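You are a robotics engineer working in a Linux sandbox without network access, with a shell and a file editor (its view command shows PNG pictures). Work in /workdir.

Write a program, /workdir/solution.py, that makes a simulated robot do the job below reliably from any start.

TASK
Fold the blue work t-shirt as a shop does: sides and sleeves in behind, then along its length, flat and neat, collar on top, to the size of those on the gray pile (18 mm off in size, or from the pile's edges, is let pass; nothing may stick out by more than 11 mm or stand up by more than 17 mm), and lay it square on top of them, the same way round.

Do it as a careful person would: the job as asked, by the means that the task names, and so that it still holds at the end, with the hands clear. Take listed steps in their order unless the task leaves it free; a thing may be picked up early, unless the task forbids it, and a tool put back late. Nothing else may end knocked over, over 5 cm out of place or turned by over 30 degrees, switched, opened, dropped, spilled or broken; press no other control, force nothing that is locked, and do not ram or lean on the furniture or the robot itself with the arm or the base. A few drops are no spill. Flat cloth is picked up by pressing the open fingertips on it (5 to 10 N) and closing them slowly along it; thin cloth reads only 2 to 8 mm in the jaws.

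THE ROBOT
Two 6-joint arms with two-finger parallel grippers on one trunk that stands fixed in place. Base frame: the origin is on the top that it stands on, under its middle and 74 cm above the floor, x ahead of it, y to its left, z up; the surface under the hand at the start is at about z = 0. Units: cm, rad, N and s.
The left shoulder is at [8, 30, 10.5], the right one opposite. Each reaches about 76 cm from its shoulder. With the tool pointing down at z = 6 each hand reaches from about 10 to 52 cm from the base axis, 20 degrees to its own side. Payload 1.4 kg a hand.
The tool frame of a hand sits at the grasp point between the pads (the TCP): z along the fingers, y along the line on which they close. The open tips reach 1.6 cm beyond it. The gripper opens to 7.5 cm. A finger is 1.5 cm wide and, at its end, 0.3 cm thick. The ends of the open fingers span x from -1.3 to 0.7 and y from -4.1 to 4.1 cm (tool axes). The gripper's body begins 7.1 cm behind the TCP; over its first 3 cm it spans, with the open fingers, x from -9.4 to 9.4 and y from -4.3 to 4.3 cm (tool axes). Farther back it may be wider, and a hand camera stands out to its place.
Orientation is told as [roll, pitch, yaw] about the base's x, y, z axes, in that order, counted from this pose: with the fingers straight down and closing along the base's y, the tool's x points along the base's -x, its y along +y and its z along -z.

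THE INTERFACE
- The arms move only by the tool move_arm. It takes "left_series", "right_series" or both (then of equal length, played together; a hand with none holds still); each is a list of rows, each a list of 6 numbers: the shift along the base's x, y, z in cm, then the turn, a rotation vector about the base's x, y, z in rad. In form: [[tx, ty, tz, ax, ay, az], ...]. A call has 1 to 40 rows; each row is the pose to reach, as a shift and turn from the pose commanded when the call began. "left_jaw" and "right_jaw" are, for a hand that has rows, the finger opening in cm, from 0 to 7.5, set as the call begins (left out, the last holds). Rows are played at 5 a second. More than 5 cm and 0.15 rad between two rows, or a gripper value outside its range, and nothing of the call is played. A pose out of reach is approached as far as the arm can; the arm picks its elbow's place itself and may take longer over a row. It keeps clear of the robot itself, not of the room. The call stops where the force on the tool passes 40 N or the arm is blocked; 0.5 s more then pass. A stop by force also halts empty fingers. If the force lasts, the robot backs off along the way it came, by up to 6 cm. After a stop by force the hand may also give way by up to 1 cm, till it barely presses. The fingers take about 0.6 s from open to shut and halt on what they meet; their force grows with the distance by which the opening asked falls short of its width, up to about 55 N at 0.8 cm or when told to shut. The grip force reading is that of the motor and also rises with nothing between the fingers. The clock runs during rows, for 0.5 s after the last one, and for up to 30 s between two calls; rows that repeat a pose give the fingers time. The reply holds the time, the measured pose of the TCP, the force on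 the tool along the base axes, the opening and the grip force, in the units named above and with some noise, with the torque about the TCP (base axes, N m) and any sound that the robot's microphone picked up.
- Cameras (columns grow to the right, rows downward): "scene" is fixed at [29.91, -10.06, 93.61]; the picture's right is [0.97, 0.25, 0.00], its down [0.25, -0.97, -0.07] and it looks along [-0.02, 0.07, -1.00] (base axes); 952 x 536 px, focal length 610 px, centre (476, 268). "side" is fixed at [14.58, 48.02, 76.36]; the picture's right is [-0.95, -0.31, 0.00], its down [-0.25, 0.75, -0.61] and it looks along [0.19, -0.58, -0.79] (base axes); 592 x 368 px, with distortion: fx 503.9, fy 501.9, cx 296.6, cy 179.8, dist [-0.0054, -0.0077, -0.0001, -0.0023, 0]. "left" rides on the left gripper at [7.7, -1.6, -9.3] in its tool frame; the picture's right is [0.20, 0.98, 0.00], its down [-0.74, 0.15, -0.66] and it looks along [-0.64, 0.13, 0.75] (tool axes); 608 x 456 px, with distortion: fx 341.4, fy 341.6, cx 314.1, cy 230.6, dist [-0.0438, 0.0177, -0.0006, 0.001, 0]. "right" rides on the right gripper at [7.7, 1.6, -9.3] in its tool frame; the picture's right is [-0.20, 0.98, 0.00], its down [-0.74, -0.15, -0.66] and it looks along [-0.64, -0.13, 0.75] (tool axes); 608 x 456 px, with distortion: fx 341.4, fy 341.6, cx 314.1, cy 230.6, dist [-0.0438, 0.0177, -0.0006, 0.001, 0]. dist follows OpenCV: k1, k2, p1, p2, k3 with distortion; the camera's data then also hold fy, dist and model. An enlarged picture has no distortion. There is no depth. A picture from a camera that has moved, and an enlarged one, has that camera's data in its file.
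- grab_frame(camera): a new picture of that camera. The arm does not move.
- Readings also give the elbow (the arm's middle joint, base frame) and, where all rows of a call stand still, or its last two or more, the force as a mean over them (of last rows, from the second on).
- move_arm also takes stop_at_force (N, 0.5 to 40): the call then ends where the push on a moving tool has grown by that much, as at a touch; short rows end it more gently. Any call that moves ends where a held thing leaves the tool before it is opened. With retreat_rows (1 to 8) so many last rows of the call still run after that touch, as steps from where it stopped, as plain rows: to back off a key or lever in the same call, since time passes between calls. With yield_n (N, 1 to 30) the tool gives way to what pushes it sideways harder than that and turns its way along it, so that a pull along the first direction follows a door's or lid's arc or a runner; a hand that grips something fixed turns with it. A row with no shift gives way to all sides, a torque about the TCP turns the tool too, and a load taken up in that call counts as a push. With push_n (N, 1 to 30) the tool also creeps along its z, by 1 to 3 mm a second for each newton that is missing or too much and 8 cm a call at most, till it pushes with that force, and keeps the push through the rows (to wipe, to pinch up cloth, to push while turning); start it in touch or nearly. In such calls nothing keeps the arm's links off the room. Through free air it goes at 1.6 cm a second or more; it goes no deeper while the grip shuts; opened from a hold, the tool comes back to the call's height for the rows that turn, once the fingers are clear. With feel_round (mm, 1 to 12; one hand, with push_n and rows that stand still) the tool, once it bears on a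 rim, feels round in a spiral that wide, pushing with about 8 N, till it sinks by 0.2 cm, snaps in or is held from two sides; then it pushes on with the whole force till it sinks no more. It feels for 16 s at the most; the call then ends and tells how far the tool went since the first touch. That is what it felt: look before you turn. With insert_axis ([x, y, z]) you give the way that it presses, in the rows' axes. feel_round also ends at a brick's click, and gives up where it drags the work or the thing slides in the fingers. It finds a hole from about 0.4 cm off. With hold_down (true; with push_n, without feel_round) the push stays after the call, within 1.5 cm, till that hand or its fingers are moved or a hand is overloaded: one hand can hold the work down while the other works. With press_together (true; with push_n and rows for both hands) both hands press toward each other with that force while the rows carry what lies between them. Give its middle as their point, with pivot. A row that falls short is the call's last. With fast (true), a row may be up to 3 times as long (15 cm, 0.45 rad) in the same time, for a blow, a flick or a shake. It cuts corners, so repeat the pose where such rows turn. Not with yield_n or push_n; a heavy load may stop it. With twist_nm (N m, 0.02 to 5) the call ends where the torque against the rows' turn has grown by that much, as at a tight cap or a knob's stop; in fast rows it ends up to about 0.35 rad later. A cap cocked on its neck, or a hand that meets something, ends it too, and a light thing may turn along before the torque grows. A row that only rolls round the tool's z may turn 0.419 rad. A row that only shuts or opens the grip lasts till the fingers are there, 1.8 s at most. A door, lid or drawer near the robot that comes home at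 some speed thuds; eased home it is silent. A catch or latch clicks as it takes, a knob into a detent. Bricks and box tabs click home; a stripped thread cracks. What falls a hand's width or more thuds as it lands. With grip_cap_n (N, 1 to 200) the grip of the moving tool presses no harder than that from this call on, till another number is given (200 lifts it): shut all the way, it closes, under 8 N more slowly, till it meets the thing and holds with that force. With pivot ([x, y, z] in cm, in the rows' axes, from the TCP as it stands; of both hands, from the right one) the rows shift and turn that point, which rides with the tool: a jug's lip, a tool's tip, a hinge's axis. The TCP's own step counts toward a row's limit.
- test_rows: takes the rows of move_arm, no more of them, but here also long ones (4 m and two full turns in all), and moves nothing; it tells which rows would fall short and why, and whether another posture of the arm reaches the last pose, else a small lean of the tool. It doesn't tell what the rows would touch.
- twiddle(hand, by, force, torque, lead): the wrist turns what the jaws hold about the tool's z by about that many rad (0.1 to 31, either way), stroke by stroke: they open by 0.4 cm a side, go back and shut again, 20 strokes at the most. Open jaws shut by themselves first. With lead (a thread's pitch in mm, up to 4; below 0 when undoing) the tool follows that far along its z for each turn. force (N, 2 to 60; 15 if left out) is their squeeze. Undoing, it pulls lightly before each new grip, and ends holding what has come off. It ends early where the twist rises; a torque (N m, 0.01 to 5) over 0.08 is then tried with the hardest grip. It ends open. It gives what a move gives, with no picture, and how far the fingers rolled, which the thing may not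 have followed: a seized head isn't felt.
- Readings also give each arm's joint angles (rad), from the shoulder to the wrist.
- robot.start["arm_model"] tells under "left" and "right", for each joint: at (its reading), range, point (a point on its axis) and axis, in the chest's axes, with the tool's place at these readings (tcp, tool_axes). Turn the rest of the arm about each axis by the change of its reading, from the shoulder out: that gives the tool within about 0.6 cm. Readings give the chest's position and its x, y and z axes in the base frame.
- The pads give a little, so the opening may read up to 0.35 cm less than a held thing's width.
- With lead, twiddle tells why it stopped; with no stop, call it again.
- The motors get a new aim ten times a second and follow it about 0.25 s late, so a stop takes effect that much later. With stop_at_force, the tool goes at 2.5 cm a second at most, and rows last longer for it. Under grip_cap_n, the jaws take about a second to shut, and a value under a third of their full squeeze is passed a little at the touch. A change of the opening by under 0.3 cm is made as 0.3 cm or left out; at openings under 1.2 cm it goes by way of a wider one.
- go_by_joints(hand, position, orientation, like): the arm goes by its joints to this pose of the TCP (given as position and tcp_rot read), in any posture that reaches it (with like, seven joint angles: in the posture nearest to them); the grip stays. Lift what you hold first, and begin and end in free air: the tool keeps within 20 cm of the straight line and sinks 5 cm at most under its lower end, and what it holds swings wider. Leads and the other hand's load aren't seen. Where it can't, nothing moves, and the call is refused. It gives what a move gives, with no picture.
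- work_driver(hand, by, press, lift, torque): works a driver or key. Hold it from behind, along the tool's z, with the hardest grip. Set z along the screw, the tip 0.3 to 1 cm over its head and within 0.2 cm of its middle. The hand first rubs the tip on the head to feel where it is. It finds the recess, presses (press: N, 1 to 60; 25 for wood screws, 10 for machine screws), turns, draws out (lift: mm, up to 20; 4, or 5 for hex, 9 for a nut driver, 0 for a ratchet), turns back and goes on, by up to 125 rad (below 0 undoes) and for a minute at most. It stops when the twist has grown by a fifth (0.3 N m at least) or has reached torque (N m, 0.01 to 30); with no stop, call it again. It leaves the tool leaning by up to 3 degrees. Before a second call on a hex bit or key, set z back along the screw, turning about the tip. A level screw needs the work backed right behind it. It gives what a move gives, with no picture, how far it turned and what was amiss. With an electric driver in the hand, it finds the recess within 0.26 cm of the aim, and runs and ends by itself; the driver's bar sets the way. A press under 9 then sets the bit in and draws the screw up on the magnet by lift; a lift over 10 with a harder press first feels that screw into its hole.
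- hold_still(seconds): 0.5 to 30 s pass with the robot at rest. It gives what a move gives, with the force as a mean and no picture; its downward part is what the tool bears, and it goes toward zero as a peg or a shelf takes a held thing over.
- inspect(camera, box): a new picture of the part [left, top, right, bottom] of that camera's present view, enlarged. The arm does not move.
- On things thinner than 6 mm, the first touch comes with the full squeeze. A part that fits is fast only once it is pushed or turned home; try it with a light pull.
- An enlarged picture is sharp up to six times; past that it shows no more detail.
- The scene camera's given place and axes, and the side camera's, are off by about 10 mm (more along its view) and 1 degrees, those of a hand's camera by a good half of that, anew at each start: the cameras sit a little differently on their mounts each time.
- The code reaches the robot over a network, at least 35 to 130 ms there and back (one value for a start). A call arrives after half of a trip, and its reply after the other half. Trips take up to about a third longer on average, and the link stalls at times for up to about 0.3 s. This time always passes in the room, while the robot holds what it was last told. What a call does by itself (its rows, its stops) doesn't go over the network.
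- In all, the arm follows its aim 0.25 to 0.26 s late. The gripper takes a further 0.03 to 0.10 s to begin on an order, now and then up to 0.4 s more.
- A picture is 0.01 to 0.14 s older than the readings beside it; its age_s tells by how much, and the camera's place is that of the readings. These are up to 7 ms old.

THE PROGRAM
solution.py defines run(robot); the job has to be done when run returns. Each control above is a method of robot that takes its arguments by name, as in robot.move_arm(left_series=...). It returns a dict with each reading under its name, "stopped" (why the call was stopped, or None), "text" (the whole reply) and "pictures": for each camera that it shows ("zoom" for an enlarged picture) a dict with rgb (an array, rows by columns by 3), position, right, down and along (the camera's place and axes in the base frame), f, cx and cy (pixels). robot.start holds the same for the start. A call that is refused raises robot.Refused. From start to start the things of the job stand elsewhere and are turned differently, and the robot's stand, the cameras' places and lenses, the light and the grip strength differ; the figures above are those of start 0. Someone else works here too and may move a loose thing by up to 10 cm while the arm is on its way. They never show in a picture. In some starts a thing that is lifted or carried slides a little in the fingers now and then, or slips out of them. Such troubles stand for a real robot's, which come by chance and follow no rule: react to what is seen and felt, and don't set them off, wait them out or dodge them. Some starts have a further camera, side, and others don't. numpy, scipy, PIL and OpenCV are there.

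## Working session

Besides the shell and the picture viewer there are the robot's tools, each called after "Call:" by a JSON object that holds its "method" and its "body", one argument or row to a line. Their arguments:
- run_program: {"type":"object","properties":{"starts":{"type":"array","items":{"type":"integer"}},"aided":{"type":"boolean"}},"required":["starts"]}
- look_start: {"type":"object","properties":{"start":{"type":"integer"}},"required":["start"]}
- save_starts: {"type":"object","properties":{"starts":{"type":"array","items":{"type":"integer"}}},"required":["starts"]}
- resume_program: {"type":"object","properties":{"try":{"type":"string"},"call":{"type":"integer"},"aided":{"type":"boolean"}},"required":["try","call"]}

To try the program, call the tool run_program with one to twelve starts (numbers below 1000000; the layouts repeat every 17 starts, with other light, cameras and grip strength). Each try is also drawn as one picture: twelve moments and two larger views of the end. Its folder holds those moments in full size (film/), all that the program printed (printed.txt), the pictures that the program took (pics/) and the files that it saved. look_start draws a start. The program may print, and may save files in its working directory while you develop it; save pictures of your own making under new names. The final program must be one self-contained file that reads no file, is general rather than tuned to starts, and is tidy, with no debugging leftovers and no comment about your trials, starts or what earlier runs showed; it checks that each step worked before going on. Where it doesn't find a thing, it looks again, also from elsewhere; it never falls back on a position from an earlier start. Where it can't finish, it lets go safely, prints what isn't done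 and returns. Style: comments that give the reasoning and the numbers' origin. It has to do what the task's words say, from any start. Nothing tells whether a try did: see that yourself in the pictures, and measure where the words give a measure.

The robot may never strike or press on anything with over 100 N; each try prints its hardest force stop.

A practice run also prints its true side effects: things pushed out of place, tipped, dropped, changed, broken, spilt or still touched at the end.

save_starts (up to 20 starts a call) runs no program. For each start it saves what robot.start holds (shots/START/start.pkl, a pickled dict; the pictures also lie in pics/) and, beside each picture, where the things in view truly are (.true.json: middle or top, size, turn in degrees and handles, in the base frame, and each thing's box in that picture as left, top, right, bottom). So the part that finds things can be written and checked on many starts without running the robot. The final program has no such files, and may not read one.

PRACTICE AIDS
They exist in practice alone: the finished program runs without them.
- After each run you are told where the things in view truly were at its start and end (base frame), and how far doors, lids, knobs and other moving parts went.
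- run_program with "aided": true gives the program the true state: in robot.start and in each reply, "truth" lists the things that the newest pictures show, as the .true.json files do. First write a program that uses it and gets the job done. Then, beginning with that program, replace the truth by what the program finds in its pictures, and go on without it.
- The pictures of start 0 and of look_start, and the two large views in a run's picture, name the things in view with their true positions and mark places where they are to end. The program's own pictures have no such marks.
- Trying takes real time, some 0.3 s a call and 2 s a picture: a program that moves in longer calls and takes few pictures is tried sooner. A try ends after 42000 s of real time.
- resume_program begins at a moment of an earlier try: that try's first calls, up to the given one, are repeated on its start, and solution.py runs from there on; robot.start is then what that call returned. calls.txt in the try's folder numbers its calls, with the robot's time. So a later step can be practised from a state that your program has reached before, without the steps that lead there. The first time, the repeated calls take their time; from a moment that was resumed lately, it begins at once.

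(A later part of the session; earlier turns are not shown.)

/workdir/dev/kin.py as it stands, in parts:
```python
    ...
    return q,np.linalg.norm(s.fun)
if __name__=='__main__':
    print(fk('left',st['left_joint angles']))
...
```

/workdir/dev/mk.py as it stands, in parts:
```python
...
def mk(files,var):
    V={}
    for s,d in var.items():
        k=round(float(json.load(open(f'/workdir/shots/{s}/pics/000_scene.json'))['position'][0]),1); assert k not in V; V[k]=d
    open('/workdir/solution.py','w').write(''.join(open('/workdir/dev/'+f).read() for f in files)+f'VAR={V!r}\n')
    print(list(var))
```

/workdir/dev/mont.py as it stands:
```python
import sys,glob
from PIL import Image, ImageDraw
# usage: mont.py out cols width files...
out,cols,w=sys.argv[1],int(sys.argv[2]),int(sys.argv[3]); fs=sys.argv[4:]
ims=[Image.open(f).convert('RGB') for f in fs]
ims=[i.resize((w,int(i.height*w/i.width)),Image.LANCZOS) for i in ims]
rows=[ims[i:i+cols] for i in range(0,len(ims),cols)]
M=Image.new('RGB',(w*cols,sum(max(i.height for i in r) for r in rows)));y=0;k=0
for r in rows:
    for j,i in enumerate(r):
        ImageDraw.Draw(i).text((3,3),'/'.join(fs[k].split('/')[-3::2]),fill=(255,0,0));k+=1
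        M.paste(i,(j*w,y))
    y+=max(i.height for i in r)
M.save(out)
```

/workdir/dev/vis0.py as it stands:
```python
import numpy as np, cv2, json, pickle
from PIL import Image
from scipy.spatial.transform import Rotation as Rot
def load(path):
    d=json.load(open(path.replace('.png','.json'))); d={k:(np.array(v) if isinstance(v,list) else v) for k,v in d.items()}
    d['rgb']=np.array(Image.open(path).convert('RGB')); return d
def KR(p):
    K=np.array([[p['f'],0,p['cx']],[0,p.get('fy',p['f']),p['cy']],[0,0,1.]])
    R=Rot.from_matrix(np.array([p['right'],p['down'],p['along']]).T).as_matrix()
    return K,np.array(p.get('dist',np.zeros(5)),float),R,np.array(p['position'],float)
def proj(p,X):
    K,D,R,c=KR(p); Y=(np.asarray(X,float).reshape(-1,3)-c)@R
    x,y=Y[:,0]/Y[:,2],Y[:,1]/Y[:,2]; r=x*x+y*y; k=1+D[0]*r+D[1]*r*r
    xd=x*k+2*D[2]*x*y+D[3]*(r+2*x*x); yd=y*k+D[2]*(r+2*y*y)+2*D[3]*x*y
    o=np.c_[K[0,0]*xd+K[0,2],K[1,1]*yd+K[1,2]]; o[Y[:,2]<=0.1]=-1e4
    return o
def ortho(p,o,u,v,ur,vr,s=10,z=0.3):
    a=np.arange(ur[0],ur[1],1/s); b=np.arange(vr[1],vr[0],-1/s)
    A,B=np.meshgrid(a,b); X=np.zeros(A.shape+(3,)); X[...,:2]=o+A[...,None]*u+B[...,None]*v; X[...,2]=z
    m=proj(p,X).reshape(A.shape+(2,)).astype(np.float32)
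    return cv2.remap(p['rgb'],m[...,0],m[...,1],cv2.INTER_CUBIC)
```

```bash
cd /workdir; grep -v TRUTH runs/004_start0/log.txt | cut -c1-200 | sed -n '1,75p'; grep -h -B0 -E "TEXT|stopped=[^N]" runs/004*/log.txt | sed 's/t=.*stopped//' | cut -c1-260 | sort | uniq -c | sort -rn | head -20
```

```text
{'half': 10.75, 'high': False, 'open': 4.0, 'mode': 'two', 'arc': False, 'open2': 4.5, 'inset': 1.0, 'open3': 7.0, 'turn': True}
[1] a above t=5.6 real=16 stopped=None
     left [39.35 16.89  4.22] [-74.   0.   0.] err [0.11 0.07 0.37] [0.5 0.3 0.4] F [0.2, -0.1, 1.2] w 4.0 g 0.0
     right [ 51.09 -24.49   4.16] [105.  -0.   0.] err [ 0.13 -0.15  0.31] [-0.7 -0.1  0.1] F [3.0, 0.3, 1.9] w 4.0 g 0.1
[2] a press t=6.9 real=62 stopped=None
     left [39.3  16.72  0.13] [-74.   0.   0.] err [ 0.07 -0.1   1.18] [0.3 0.4 0.4] F [-1.2, 0.1, 6.8] w 4.0 g 0.2
     right [ 51.21 -24.42   0.27] [105.  -1.  -0.] err [ 0.24 -0.08  1.32] [-0.6 -0.9 -0.2] F [3.9, 0.8, 6.4] w 3.98 g 0.0
[5] a close t=12.8 real=571 stopped=None
     left [39.41 16.85  0.14] [-74.   1.   0.] err [0.17 0.03 1.19] [0.2 0.7 0.2] F [0.4, -0.5, 5.8] w 0.37 g 14.2
     right [ 51.48 -24.36   0.24] [106.  -2.  -1.] err [ 0.51 -0.02  1.29] [-0.1 -1.8 -0.8] F [-0.2, -0.4, 4.4] w 0.32 g 25.4
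[8] a leg0 t=16.4 real=746 stopped=None
     left [32.13 13.53  9.9 ] [-74.   0.   0.] err [ 0.27  0.   -0.1 ] [0.  0.2 0.1] F [1.7, -0.9, -0.3] w 0.37 g 13.3
     right [ 37.35 -27.86  17.62] [106.  -8.   1.] err [-0.15  0.32 -0.18] [0.  0.6 0.5] F [-1.3, -0.6, -1.8] w 0.32 g 25.5
[13] a leg1 t=20.2 real=883 stopped=None
     left [40.5  17.27  1.34] [-74.   0.  -0.] err [-0.18  0.03  0.14] [-0.   0.3 -0.1] F [-3.8, 2.3, -0.2] w 0.37 g 13.6
     right [ 52.43 -23.86   1.28] [106.  -0.   0.] err [0.02 0.06 0.08] [ 0.3 -0.3  0.1] F [-6.4, -2.0, -1.7] w 0.32 g 25.7
[14] a open t=21.4 real=926 stopped=None
     left [40.69 17.2   1.32] [-74.   0.  -0.] err [ 0.01 -0.03  0.12] [-0.   0.2  0. ] F [-0.1, -0.4, -0.2] w 4.46 g 0.1
     right [ 52.58 -23.9    1.17] [106.  -0.   0.] err [ 0.17  0.03 -0.03] [-0.  -0.2  0.2] F [1.3, -0.1, 1.0] w 4.51 g 0.1
[16] b above t=23.7 real=972 stopped=None
     left [21.53 11.54  4.22] [-74.  -0.   0.] err [0.09 0.07 0.37] [-0.2 -0.3  0.3] F [1.9, -2.3, 1.1] w 3.96 g 0.1
     right [ 33.3  -29.74   3.83] [106.   0.   0.] err [-0.1  -0.11 -0.02] [-0.   0.4  0.2] F [-0.2, 1.9, 0.0] w 4.0 g 0.0
[17] b press t=24.9 real=989 stopped=None
     left [21.48 11.4   0.29] [-74.  -0.   0.] err [ 0.04 -0.07  1.34] [-0.2 -0.2  0.4] F [1.5, -1.1, 12.3] w 3.96 g 0.2
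     right [ 33.94 -29.71   0.24] [106.  -1.  -1.] err [ 0.55 -0.08  1.29] [ 0.2 -1.4 -0.7] F [-1.5, 0.4, 7.4] w 4.0 g 0.0
[20] b close t=30.8 real=1284 stopped=None
     left [21.47 11.41  0.29] [-74.  -0.   0.] err [ 0.03 -0.06  1.34] [ 0.1 -0.1  0.4] F [-0.3, -0.2, 9.4] w 0.46 g 17.1
     right [ 34.53 -29.71   0.24] [106.  -3.  -1.] err [ 1.13 -0.08  1.29] [ 0.1 -2.8 -1.2] F [1.0, 0.9, 9.0] w 0.32 g 24.4
[23] b leg0 t=34.4 real=1427 stopped=None
     left [29.44 12.49  9.95] [-74.   0.   0.] err [-0.01 -0.11 -0.05] [-0.1  0.1  0.3] F [-1.4, 0.0, -0.6] w 0.44 g 16.8
     right [ 46.69 -25.84  17.76] [106. -12.   0.] err [-0.15 -0.12 -0.04] [0.2 0.5 0.3] F [-4.3, -0.2, -3.6] w 0.32 g 24.5
[28] b leg1 t=38.1 real=1560 stopped=None
     left [20.06 10.94  1.18] [-74.  -0.  -0.] err [ 0.06 -0.11 -0.02] [-0.2 -0.3  0. ] F [1.5, -0.7, 0.9] w 0.44 g 17.5
     right [ 32.12 -29.77   1.27] [106.  -0.   0.] err [0.17 0.28 0.07] [-0.1 -0.2  0.1] F [1.9, 2.2, 1.1] w 0.32 g 24.1
[29] b open t=39.3 real=1600 stopped=None
     left [20.01 10.95  1.16] [-74.  -0.  -0.] err [ 0.01 -0.1  -0.04] [-0.3 -0.1  0. ] F [1.4, -1.0, -0.1] w 4.44 g 0.0
     right [ 32.01 -29.9    1.23] [106.  -0.   0.] err [0.06 0.14 0.03] [-0.1 -0.1  0.2] F [1.0, 0.7, 0.1] w 4.55 g 0.1
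[30] b park t=42.7 real=1635 stopped=None
     left [24.83 34.95 10.05] [-30.   0.  -0.] err [-0.17 -0.05  0.05] [-0.2  0.2 -0.2] F [-1.2, -1.7, 0.3] w 4.44 g 0.1
     right [ 34.96 -41.83  10.06] [60.  0. -0.] err [-0.04  0.17  0.06] [0.3 0.  0. ] F [-5.5, 2.1, -2.7] w 4.55 g 0.0
[33] c above t=46.0 real=1646 stopped=None
     left [27.99 -6.6   7.4 ] [11.  0.  2.] err [-0.4   3.49  3.4 ] [-3.   0.4 -2.8] F [-5.7, 9.6, -2.7] w 4.44 g 0.0
     right [43.77 -8.32  7.24] [17.  0.  5.] err [-0.73 -2.24  3.24] [ 3.2  0.  -4.6] F [-4.3, -4.3, -1.5] w 4.55 g 0.1
   !! resync left
   !! resync right
[34] c press t=46.8 real=1648 stopped=None
     left [27.82 -6.54  6.79] [11.  1.  2.] err [-0.57  3.54  7.69] [-2.6  1.2 -3. ] F [-3.7, 3.7, -0.7] w 4.44 g 0.0
     right [43.83 -8.48  6.56] [17. -1.  5.] err [-0.67 -2.4   7.46] [ 3.1 -0.7 -4.6] F [4.3, 0.8, 3.1] w 4.55 g 0.0
   !! resync left
   !! resync right
[37] c close t=48.3 real=1657 stopped=None
     left [27.79 -6.52  6.74] [12.  1.  2.] err [-0.04  0.03 -0.05] [ 0.2  0.3 -0.1] F [-1.4, 3.2, -0.9] w 0.0 g 42.2
     right [43.8  -8.52  6.39] [17. -1.  5.] err [-0.03 -0.04 -0.17] [-0.1  0.1 -0.2] F [2.5, -1.3, 1.2] w 0.0 g 42.5
[40] c leg0 t=49.3 real=1662 stopped=stopped in row 1 (left hand): the arm was blocked (hand on the other arm); the commanded pose is now the measured one
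     left [27.78 -6.39  6.78] [12.  2.  2.] err [-0.61  3.7  -5.22] [-2.4 11.8 -3.2] F [0.0, -0.7, -0.8] w 0.0 g 41.9
     right [43.81 -8.67  6.38] [17. -1.  5.] err [-0.69 -2.59 -5.62] [ 3.3 -9.5 -4.9] F [-0.6, 0.0, 0.0] w 0.0 g 41.8
     TEXT ['stops so far: 1', 'stopped in row 1 (left hand): the arm was blocked (hand on the other arm); the commanded pose is now the measured one']
   !! resync left
   !! resync right
[45] c leg1 t=50.6 real=1672 stopped=None
     left [27.94 -6.98  8.11] [12. -1.  2.] err [  6.39  -0.24 -16.89] [ 70.3  13.1 -22.6] F [-0.8, 1.1, -0.2] w 0.0 g 41.8
     right [44.4  -7.54  8.66] [16.  3.  8.] err [ 14.05  13.28 -16.34] [ 74.4 -20.4  -2.1] F [2.4, -0.2, -0.9] w 0.0 g 42.3
     TEXT ['stops so far: 1']
   !! resync left
   !! resync right
[50] c leg2 t=57.2 real=1695 stopped=None
     left [41.38  6.64  2.21] [-57.  -1.   8.] err [-0.53  0.66  0.21] [ 1.  -0.8 -2. ] F [-4.0, 4.5, -1.0] w 0.0 g 42.5
     right [50.95 -9.02  2.85] [-59.   5.   7.] err [ 0.25 -0.92  0.85] [-1.2  0.2  1.5] F [2.9, -1.6, 1.0] w 0.0 g 41.9
     TEXT ['stops so far: 1']
[51] c open t=58.2 real=1704 stopped=None
     left [41.36  6.58  2.25] [-57.  -1.   8.] err [-0.54  0.6   0.25] [ 1.1 -1.2 -1.9] F [5.0, -0.7, 0.9] w 4.44 g 0.0
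     right [51.   -9.03  2.86] [-60.   6.   7.] err [ 0.3  -0.94  0.86] [-1.6  0.9  1.7] F [-0.9, -4.0, -0.8] w 4.53 g 0.0
     TEXT ['stops so far: 1']
[52] c park t=63.0 real=1723 stopped=None
     left [25.2  34.51 10.2 ] [20. -1.  1.] err [ 0.2  -0.49  0.2 ] [-0.2 -1.1  0.6] F [-2.7, -2.6, -0.5] w 4.44 g 0.0
     70 --
     51      TEXT ['stops so far: 1']
     10      TEXT ['stops so far: 2']
      2 [40] c leg0  in row 1 (left hand): the arm was blocked (hand on the other arm); the commanded pose is now the measured one
      2      TEXT ['stops so far: 1', 'stopped in row 1 (left hand): the arm was blocked (hand on the other arm); the commanded pose is now the measured one']
      1 [55] watch  in row 10 (right hand): the arm was blocked (hand on the other arm); the commanded pose is now the measured one
      1 [33] c above  in row 14 (left hand): the arm was blocked (arm near the other arm); the commanded pose is now the measured one
      1 [33] c above  in row 11 (left hand): the arm was blocked (arm near the other arm); the commanded pose is now the measured one
      1      TEXT ['stops so far: 2', 'stopped in row 10 (right hand): the arm was blocked (hand on the other arm); the commanded pose is now the measured one']
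      1      TEXT ['stops so far: 1', 'stopped in row 14 (left hand): the arm was blocked (arm near the other arm); the commanded pose is now the measured one']
      1      TEXT ['stops so far: 1', 'stopped in row 11 (left hand): the arm was blocked (arm near the other arm); the commanded pose is now the measured one']
```

```bash
cd /workdir; cat > dev/top.py <<'E'
# top.py out cols scale x0 x1 y0 y1 z files... : rectified views (up = +x, left = +y)
import sys; sys.path.insert(0,'/workdir/dev')
from vis0 import *
def load2(f):
    d=json.load(open(f[:-4]+'.json')); d={k:(np.array(v) if isinstance(v,list) else v) for k,v in d.items()}
    d['rgb']=np.array(Image.open(f).convert('RGB')); return d
if __name__=='__main__':
    out,cols,s=sys.argv[1],int(sys.argv[2]),float(sys.argv[3]); x0,x1,y0,y1,z=map(float,sys.argv[4:9]); ims=[]
    for f in sys.argv[9:]:
        im=ortho(load2(f),np.zeros(2),np.array([0,-1.]),np.array([1.,0]),(-y1,-y0),(x0,x1),s=s,z=z)
        cv2.putText(im,'/'.join(f.split('/')[-2:])[4:-10],(3,14),0,.5,(255,0,0),1); ims.append(im)
    while len(ims)%cols: ims.append(0*ims[0])
    Image.fromarray(np.vstack([np.hstack(ims[i:i+cols]) for i in range(0,len(ims),cols)])).save(out)
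E
python3 dev/top.py pics/a.png 4 7 15 60 -40 25 1 runs/004_start{0,1,2,4,5,7,8,11,12,13,16,19}/b9_scene.jpg
for s in 0 1 2 4 5 7 8 11 12 13 16 19; do echo $s $(grep -h "TRUTH b9" runs/004_start$s/log.txt | python3 -c "
import sys,json,numpy as np
l=sys.stdin.read(); t=json.loads(l[l.index('{'):]); c=np.array(t['own_corners']); C=np.array(t['corners'])
print('top',t['top_z'],'hemgap',np.linalg.norm(c[0]-c[1]).round(1),'sides',np.linalg.norm(C-np.roll(C,1,0),axis=1).round(1))") $(grep -h -A2 -E "(c|d) close " runs/004_start$s/log.txt | grep -o "w [0-9.]* g [0-9.]*"); done
python3 dev/mont.py pics/b.png 6 320 runs/004_start{5,7,16}/{d1_left,d2_right,d3_right,d3_side,d9_scene,e0_left}.jpg
```

```text
0 top 2.5 hemgap 12.8 sides [20.8 46.3 20.7 46. ] w 0.0 g 42.2 w 0.0 g 42.5 w 0.0 g 38.8
1 top 2.5 hemgap 15.6 sides [21.2 46. 23.4 45.6] w 0.0 g 44.0 w 0.0 g 43.7 w 0.0 g 44.4
2 top 2.6 hemgap 16.3 sides [22.1 44.8 24. 46.3] w 0.0 g 40.4 w 0.0 g 40.4 w 0.0 g 43.4
4 top 2.9 hemgap 12.7 sides [38.9 35.6 21.6 46.5] w 0.0 g 42.2 w 0.0 g 29.2 w 0.32 g 55.2
5 top 2.5 hemgap 20.8 sides [21.6 44.6 24.9 45.6] w 0.48 g 6.4
7 top 2.4 hemgap 14.9 sides [22. 45.8 21.8 45.9] w 0.48 g 58.1
8 top 2.3 hemgap 11.1 sides [21.2 45.5 21.6 45.5] w 0.0 g 34.9 w 0.0 g 38.7 w 0.0 g 37.8
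11 top 2.6 hemgap 13.0 sides [20.7 46. 20.5 46.3] w 0.0 g 37.4 w 0.0 g 40.4 w 0.0 g 39.2
12 top 3.3 hemgap 11.8 sides [39.1 35.9 22.7 46.3] w 0.0 g 36.3 w 0.0 g 36.8 w 0.44 g 38.7
13 top 2.4 hemgap 14.2 sides [22.1 45.3 22.1 45.8] w 0.72 g 16.0 w 0.57 g 8.8 w 0.42 g 53.4
16 top 2.5 hemgap 17.7 sides [19.8 46. 23.3 46.2] w 0.35 g 12.9
19 top 2.4 hemgap 12.5 sides [21.1 46.3 21.4 46.2] w 0.0 g 39.6 w 0.0 g 38.7 w 0.44 g 15.4
```

View /workdir/pics/a.png

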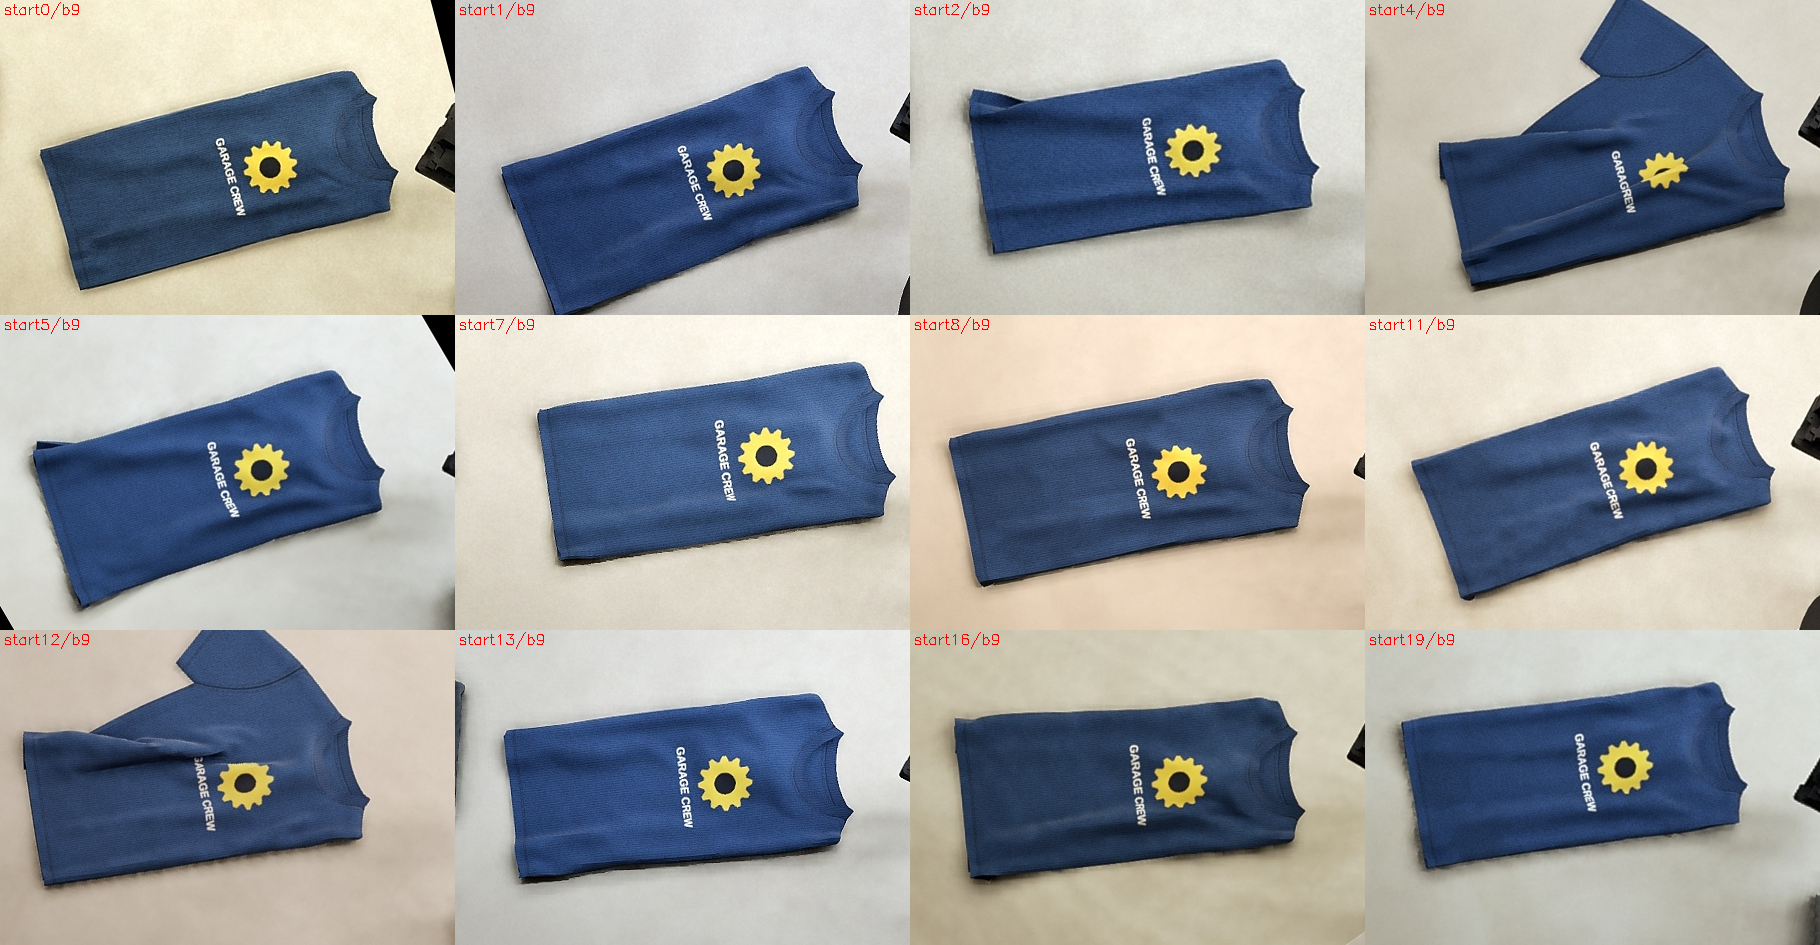

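View /workdir/pics/b.png

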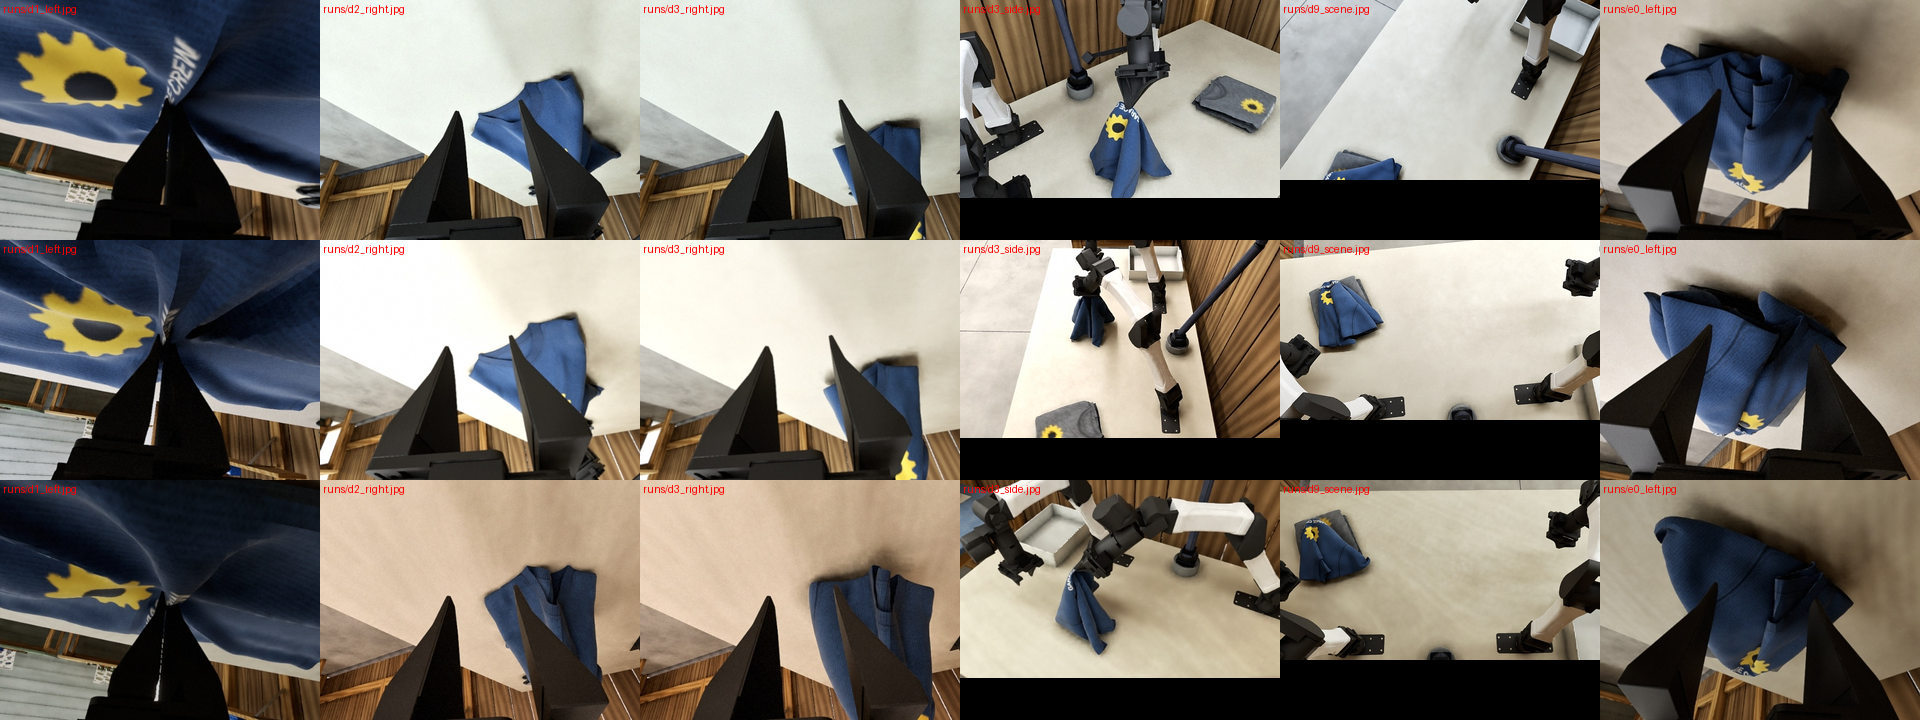

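```bash
cd /workdir; for s in 4 12; do grep -A2 -E "\] a (press|close|leg)" runs/004_start$s/log.txt | grep -E "right|\[" | grep -v left| cut -c1-150; done; grep -A3 -E "\] c " runs/004_start13/log.txt | cut -c1-400
for s in 0 1 2 4 5 7 8 11 12 13 16 19; do echo $s $(grep -h -A2 -E "(a|b) (close|leg0) " runs/004_start$s/log.txt | grep -o -E "w [0-9.]* g [0-9]*|t=[0-9.]*" | tr -d 'w' ); done
python3 dev/mont.py pics/b.png 6 320 runs/004_start{4,12}/{a0_right,a1_right,a2_right}.jpg runs/004_start13/{c0_left,c0_right,c1_left,c1_right,c2_left,c2_right,c2_side,c2_scene,c3_side,c3_left,c3_right,c9_scene}.jpg runs/004_start{0,8,19}/{c2_side,c2_scene}.jpg
```

```text
[2] a press t=6.8 real=57 stopped=None
     right [ 51.89 -27.78  -0.11] [104.  -0.  -0.] err [ 0.14 -0.11  0.94] [-0.3 -0.2  0. ] F [2.3, -0.1, 5.3] w 4.0 g 0.3
[5] a close t=12.5 real=515 stopped=None
     right [ 51.81 -27.78  -0.24] [104.  -0.  -0.] err [ 0.05 -0.11  0.81] [-0.  -0.2 -0.3] F [-1.5, -0.2, 2.0] w 0.06 g 0.4
[8] a leg0 t=15.8 real=699 stopped=None
     right [ 38.37 -31.08  17.69] [104. -10.  -0.] err [ 0.18  0.04 -0.11] [-0.2  0.2 -0.3] F [0.0, 0.3, 1.7] w 0.04 g 0.1
[13] a leg1 t=19.2 real=838 stopped=None
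     right [ 53.02 -27.41   1.33] [104.   1.   0.] err [-0.19 -0.11  0.13] [0.1 0.5 0.2] F [-8.5, -1.2, -1.5] w 0.04 g 0.1
[2] a press t=6.5 real=51 stopped=None
     right [ 52.8  -23.58  -0.01] [99. -1. -0.] err [ 0.18 -0.07  1.04] [ 0.  -0.8 -0.3] F [1.6, 0.4, 5.5] w 4.0 g 0.2
[5] a close t=12.2 real=524 stopped=None
     right [ 52.69 -23.63  -0.17] [99. -1. -0.] err [ 0.07 -0.11  0.88] [-0.1 -0.7 -0.2] F [0.6, 0.1, 3.3] w 0.0 g 38.5
[8] a leg0 t=15.4 real=678 stopped=None
     right [ 38.97 -25.55  17.61] [ 99. -10.   0.] err [ 0.18  0.16 -0.19] [ 0.2 -0.1  0.4] F [1.9, 0.5, 1.7] w 0.0 g 38.4
[13] a leg1 t=18.9 real=808 stopped=None
     right [ 53.97 -23.31   1.36] [99.  0. -0.] err [-0.14 -0.03  0.16] [ 0.2  0.2 -0.3] F [-4.7, -1.5, -0.8] w 0.0 g 38.7
[33] c above t=47.2 real=1691 stopped=stopped in row 14 (left hand): the arm was blocked (arm near the other arm); the commanded pose is now the measured one
     left [30.01 -1.37  7.34] [-1. -0.  1.] err [-0.65  5.34  3.34] [-4.5 -0.4 -9. ] F [2.5, -3.1, 1.5] w 5.46 g 0.0
     right [ 45.52 -10.56   7.28] [11.  0.  8.] err [-1.7  -4.86  3.28] [ 7.9  0.  -7.4] F [3.2, 2.6, 1.1] w 5.46 g 0.0
     TEXT ['stops so far: 1', 'stopped in row 14 (left hand): the arm was blocked (arm near the other arm); the commanded pose is now the measured one']
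--
[34] c press t=49.0 real=1715 stopped=None
     left [30.43 -3.28  0.87] [6. 4. 8.] err [-0.22  3.43  1.77] [ 2.3  4.  -2.3] F [-2.9, 13.9, 4.5] w 5.46 g 0.1
     right [46.86 -8.93  0.8 ] [ 7. -3. 13.] err [-0.36 -3.24  1.7 ] [ 3.7 -3.1 -2.3] F [2.6, -7.0, 8.5] w 5.46 g 0.0
     TEXT ['stops so far: 1']
--
[37] c close t=55.0 real=1918 stopped=None
     left [30.31 -3.5   0.75] [6. 4. 8.] err [-0.13 -0.22 -0.12] [-0.3  0.   0.7] F [0.9, 7.4, 7.6] w 0.72 g 16.0
     right [46.65 -9.25  0.76] [ 8. -4. 13.] err [-0.22 -0.32 -0.05] [ 0.7 -1.2 -0. ] F [0.4, -9.4, 5.2] w 0.57 g 8.8
     TEXT ['stops so far: 1']
--
[40] c leg0 t=56.1 real=1957 stopped=None
     left [30.35 -3.35  0.78] [6. 5. 9.] err [ -0.31   3.36 -11.22] [ 2.5  9.9 -1.4] F [-3.0, 16.3, 4.4] w 0.69 g 15.9
     right [46.68 -9.12  0.71] [ 8. -5. 12.] err [ -0.54  -3.43 -11.29] [  4.5 -11.2  -2.6] F [2.6, -11.9, 5.2] w 0.57 g 9.0
     TEXT ['stops so far: 1']
--
[45] c leg1 t=57.6 real=2009 stopped=None
     left [31.04 -2.9   1.24] [ 7.  6. 10.] err [  9.48   3.84 -23.76] [ 64.8  19.5 -15.3] F [-2.6, 17.7, 2.5] w 0.69 g 15.5
     right [47.31 -8.87  1.81] [ 7. -4. 13.] err [ 16.97  11.95 -23.19] [ 64.7 -28.2   3.3] F [-6.5, -20.1, -4.1] w 0.57 g 8.3
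     TEXT ['stops so far: 1']
--
[50] c leg2 t=59.8 real=2083 stopped=None
     left [26.66 -2.77 11.27] [-25.   1.  12.] err [-15.24  -8.74   9.27] [33.1  0.9  2. ] F [-0.4, 20.3, -2.7] w 0.66 g 13.7
     right [ 38.04 -14.37  12.76] [-24.   5.  16.] err [-12.66  -6.27  10.76] [34.3 -0.4 11. ] F [0.6, -16.5, -0.6] w 0.54 g 7.1
     TEXT ['stops so far: 1']
--
[51] c open t=60.8 real=2106 stopped=None
     left [26.56 -2.8  11.3 ] [-25.   1.  12.] err [-0.1  -0.04  0.03] [-0.6 -0.3 -0.2] F [1.9, 17.4, 0.2] w 4.47 g 0.1
     right [ 37.94 -14.35  12.79] [-24.   5.  16.] err [-0.1   0.01  0.03] [-0.2  0.3  0.1] F [1.5, -17.0, -0.1] w 4.56 g 0.2
     TEXT ['stops so far: 1']
[52] c park t=61.9 real=2118 stopped=None
     left [26.97 -3.44 11.35] [-25.  -0.  13.] err [  1.97 -38.44   1.35] [-45.4  -0.3  13.2] F [3.1, 15.9, 0.5] w 4.47 g 0.0
     right [ 37.51 -14.84  12.42] [-24.   3.  13.] err [ 2.51 20.16  2.42] [-23.9   3.2  13.1] F [-5.5, -14.5, -4.5] w 4.56 g 0.0
     TEXT ['stops so far: 1']
0 t=12.8 0.37 g 14 0.32 g 25 t=16.4 0.37 g 13 0.32 g 25 t=30.8 0.46 g 17 0.32 g 24 t=34.4 0.44 g 16 0.32 g 24
1 t=12.9 0.39 g 18 0.39 g 15 t=16.4 0.39 g 18 0.36 g 15 t=30.9 0.44 g 17 0.36 g 13 t=34.4 0.44 g 16 0.34 g 13
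2 t=12.4 0.39 g 17 0.35 g 18 t=15.9 0.39 g 17 0.35 g 18 t=29.6 0.43 g 14 0.27 g 57 t=33.0 0.39 g 13 0.27 g 57
4 t=12.5 0.42 g 15 0.06 g 0 t=15.8 0.41 g 15 0.04 g 0 t=29.4 0.41 g 15 0.27 g 55 t=32.7 0.39 g 14 0.27 g 55
5 t=12.8 0.33 g 19 0.36 g 21 t=16.3 0.33 g 19 0.36 g 21 t=31.3 0.39 g 14 0.39 g 9 t=34.8 0.39 g 13 0.36 g 9
7 t=12.6 0.43 g 18 0.36 g 16 t=16.0 0.43 g 18 0.36 g 16 t=30.7 0.36 g 20 0.36 g 10 t=34.1 0.34 g 19 0.36 g 10
8 t=12.6 0.44 g 16 0.4 g 14 t=16.1 0.44 g 16 0.4 g 14 t=31.1 0.34 g 10 0.36 g 15 t=34.6 0.29 g 8 0.34 g 13
11 t=9.0 0.28 g 53 0.28 g 52 t=12.5 0.28 g 52 0.28 g 54 t=26.9 0.37 g 14 0.4 g 14 t=30.3 0.37 g 14 0.4 g 13
12 t=12.2 0.36 g 13 0.0 g 38 t=15.4 0.36 g 13 0.0 g 38 t=24.9 0.31 g 50 0.29 g 51 t=28.2 0.31 g 50 0.29 g 50
13 t=12.5 0.36 g 12 0.33 g 17 t=16.0 0.36 g 12 0.33 g 17 t=30.8 0.39 g 19 0.33 g 52 t=34.4 0.36 g 18 0.33 g 52
16 t=12.1 0.38 g 17 0.35 g 19 t=15.4 0.38 g 16 0.32 g 18 t=26.3 0.28 g 55 0.32 g 55 t=29.6 0.28 g 55 0.28 g 55
19 t=12.4 0.42 g 17 0.21 g 57 t=15.8 0.42 g 17 0.19 g 58 t=30.7 0.4 g 18 0.29 g 57 t=34.1 0.38 g 18 0.27 g 57
```

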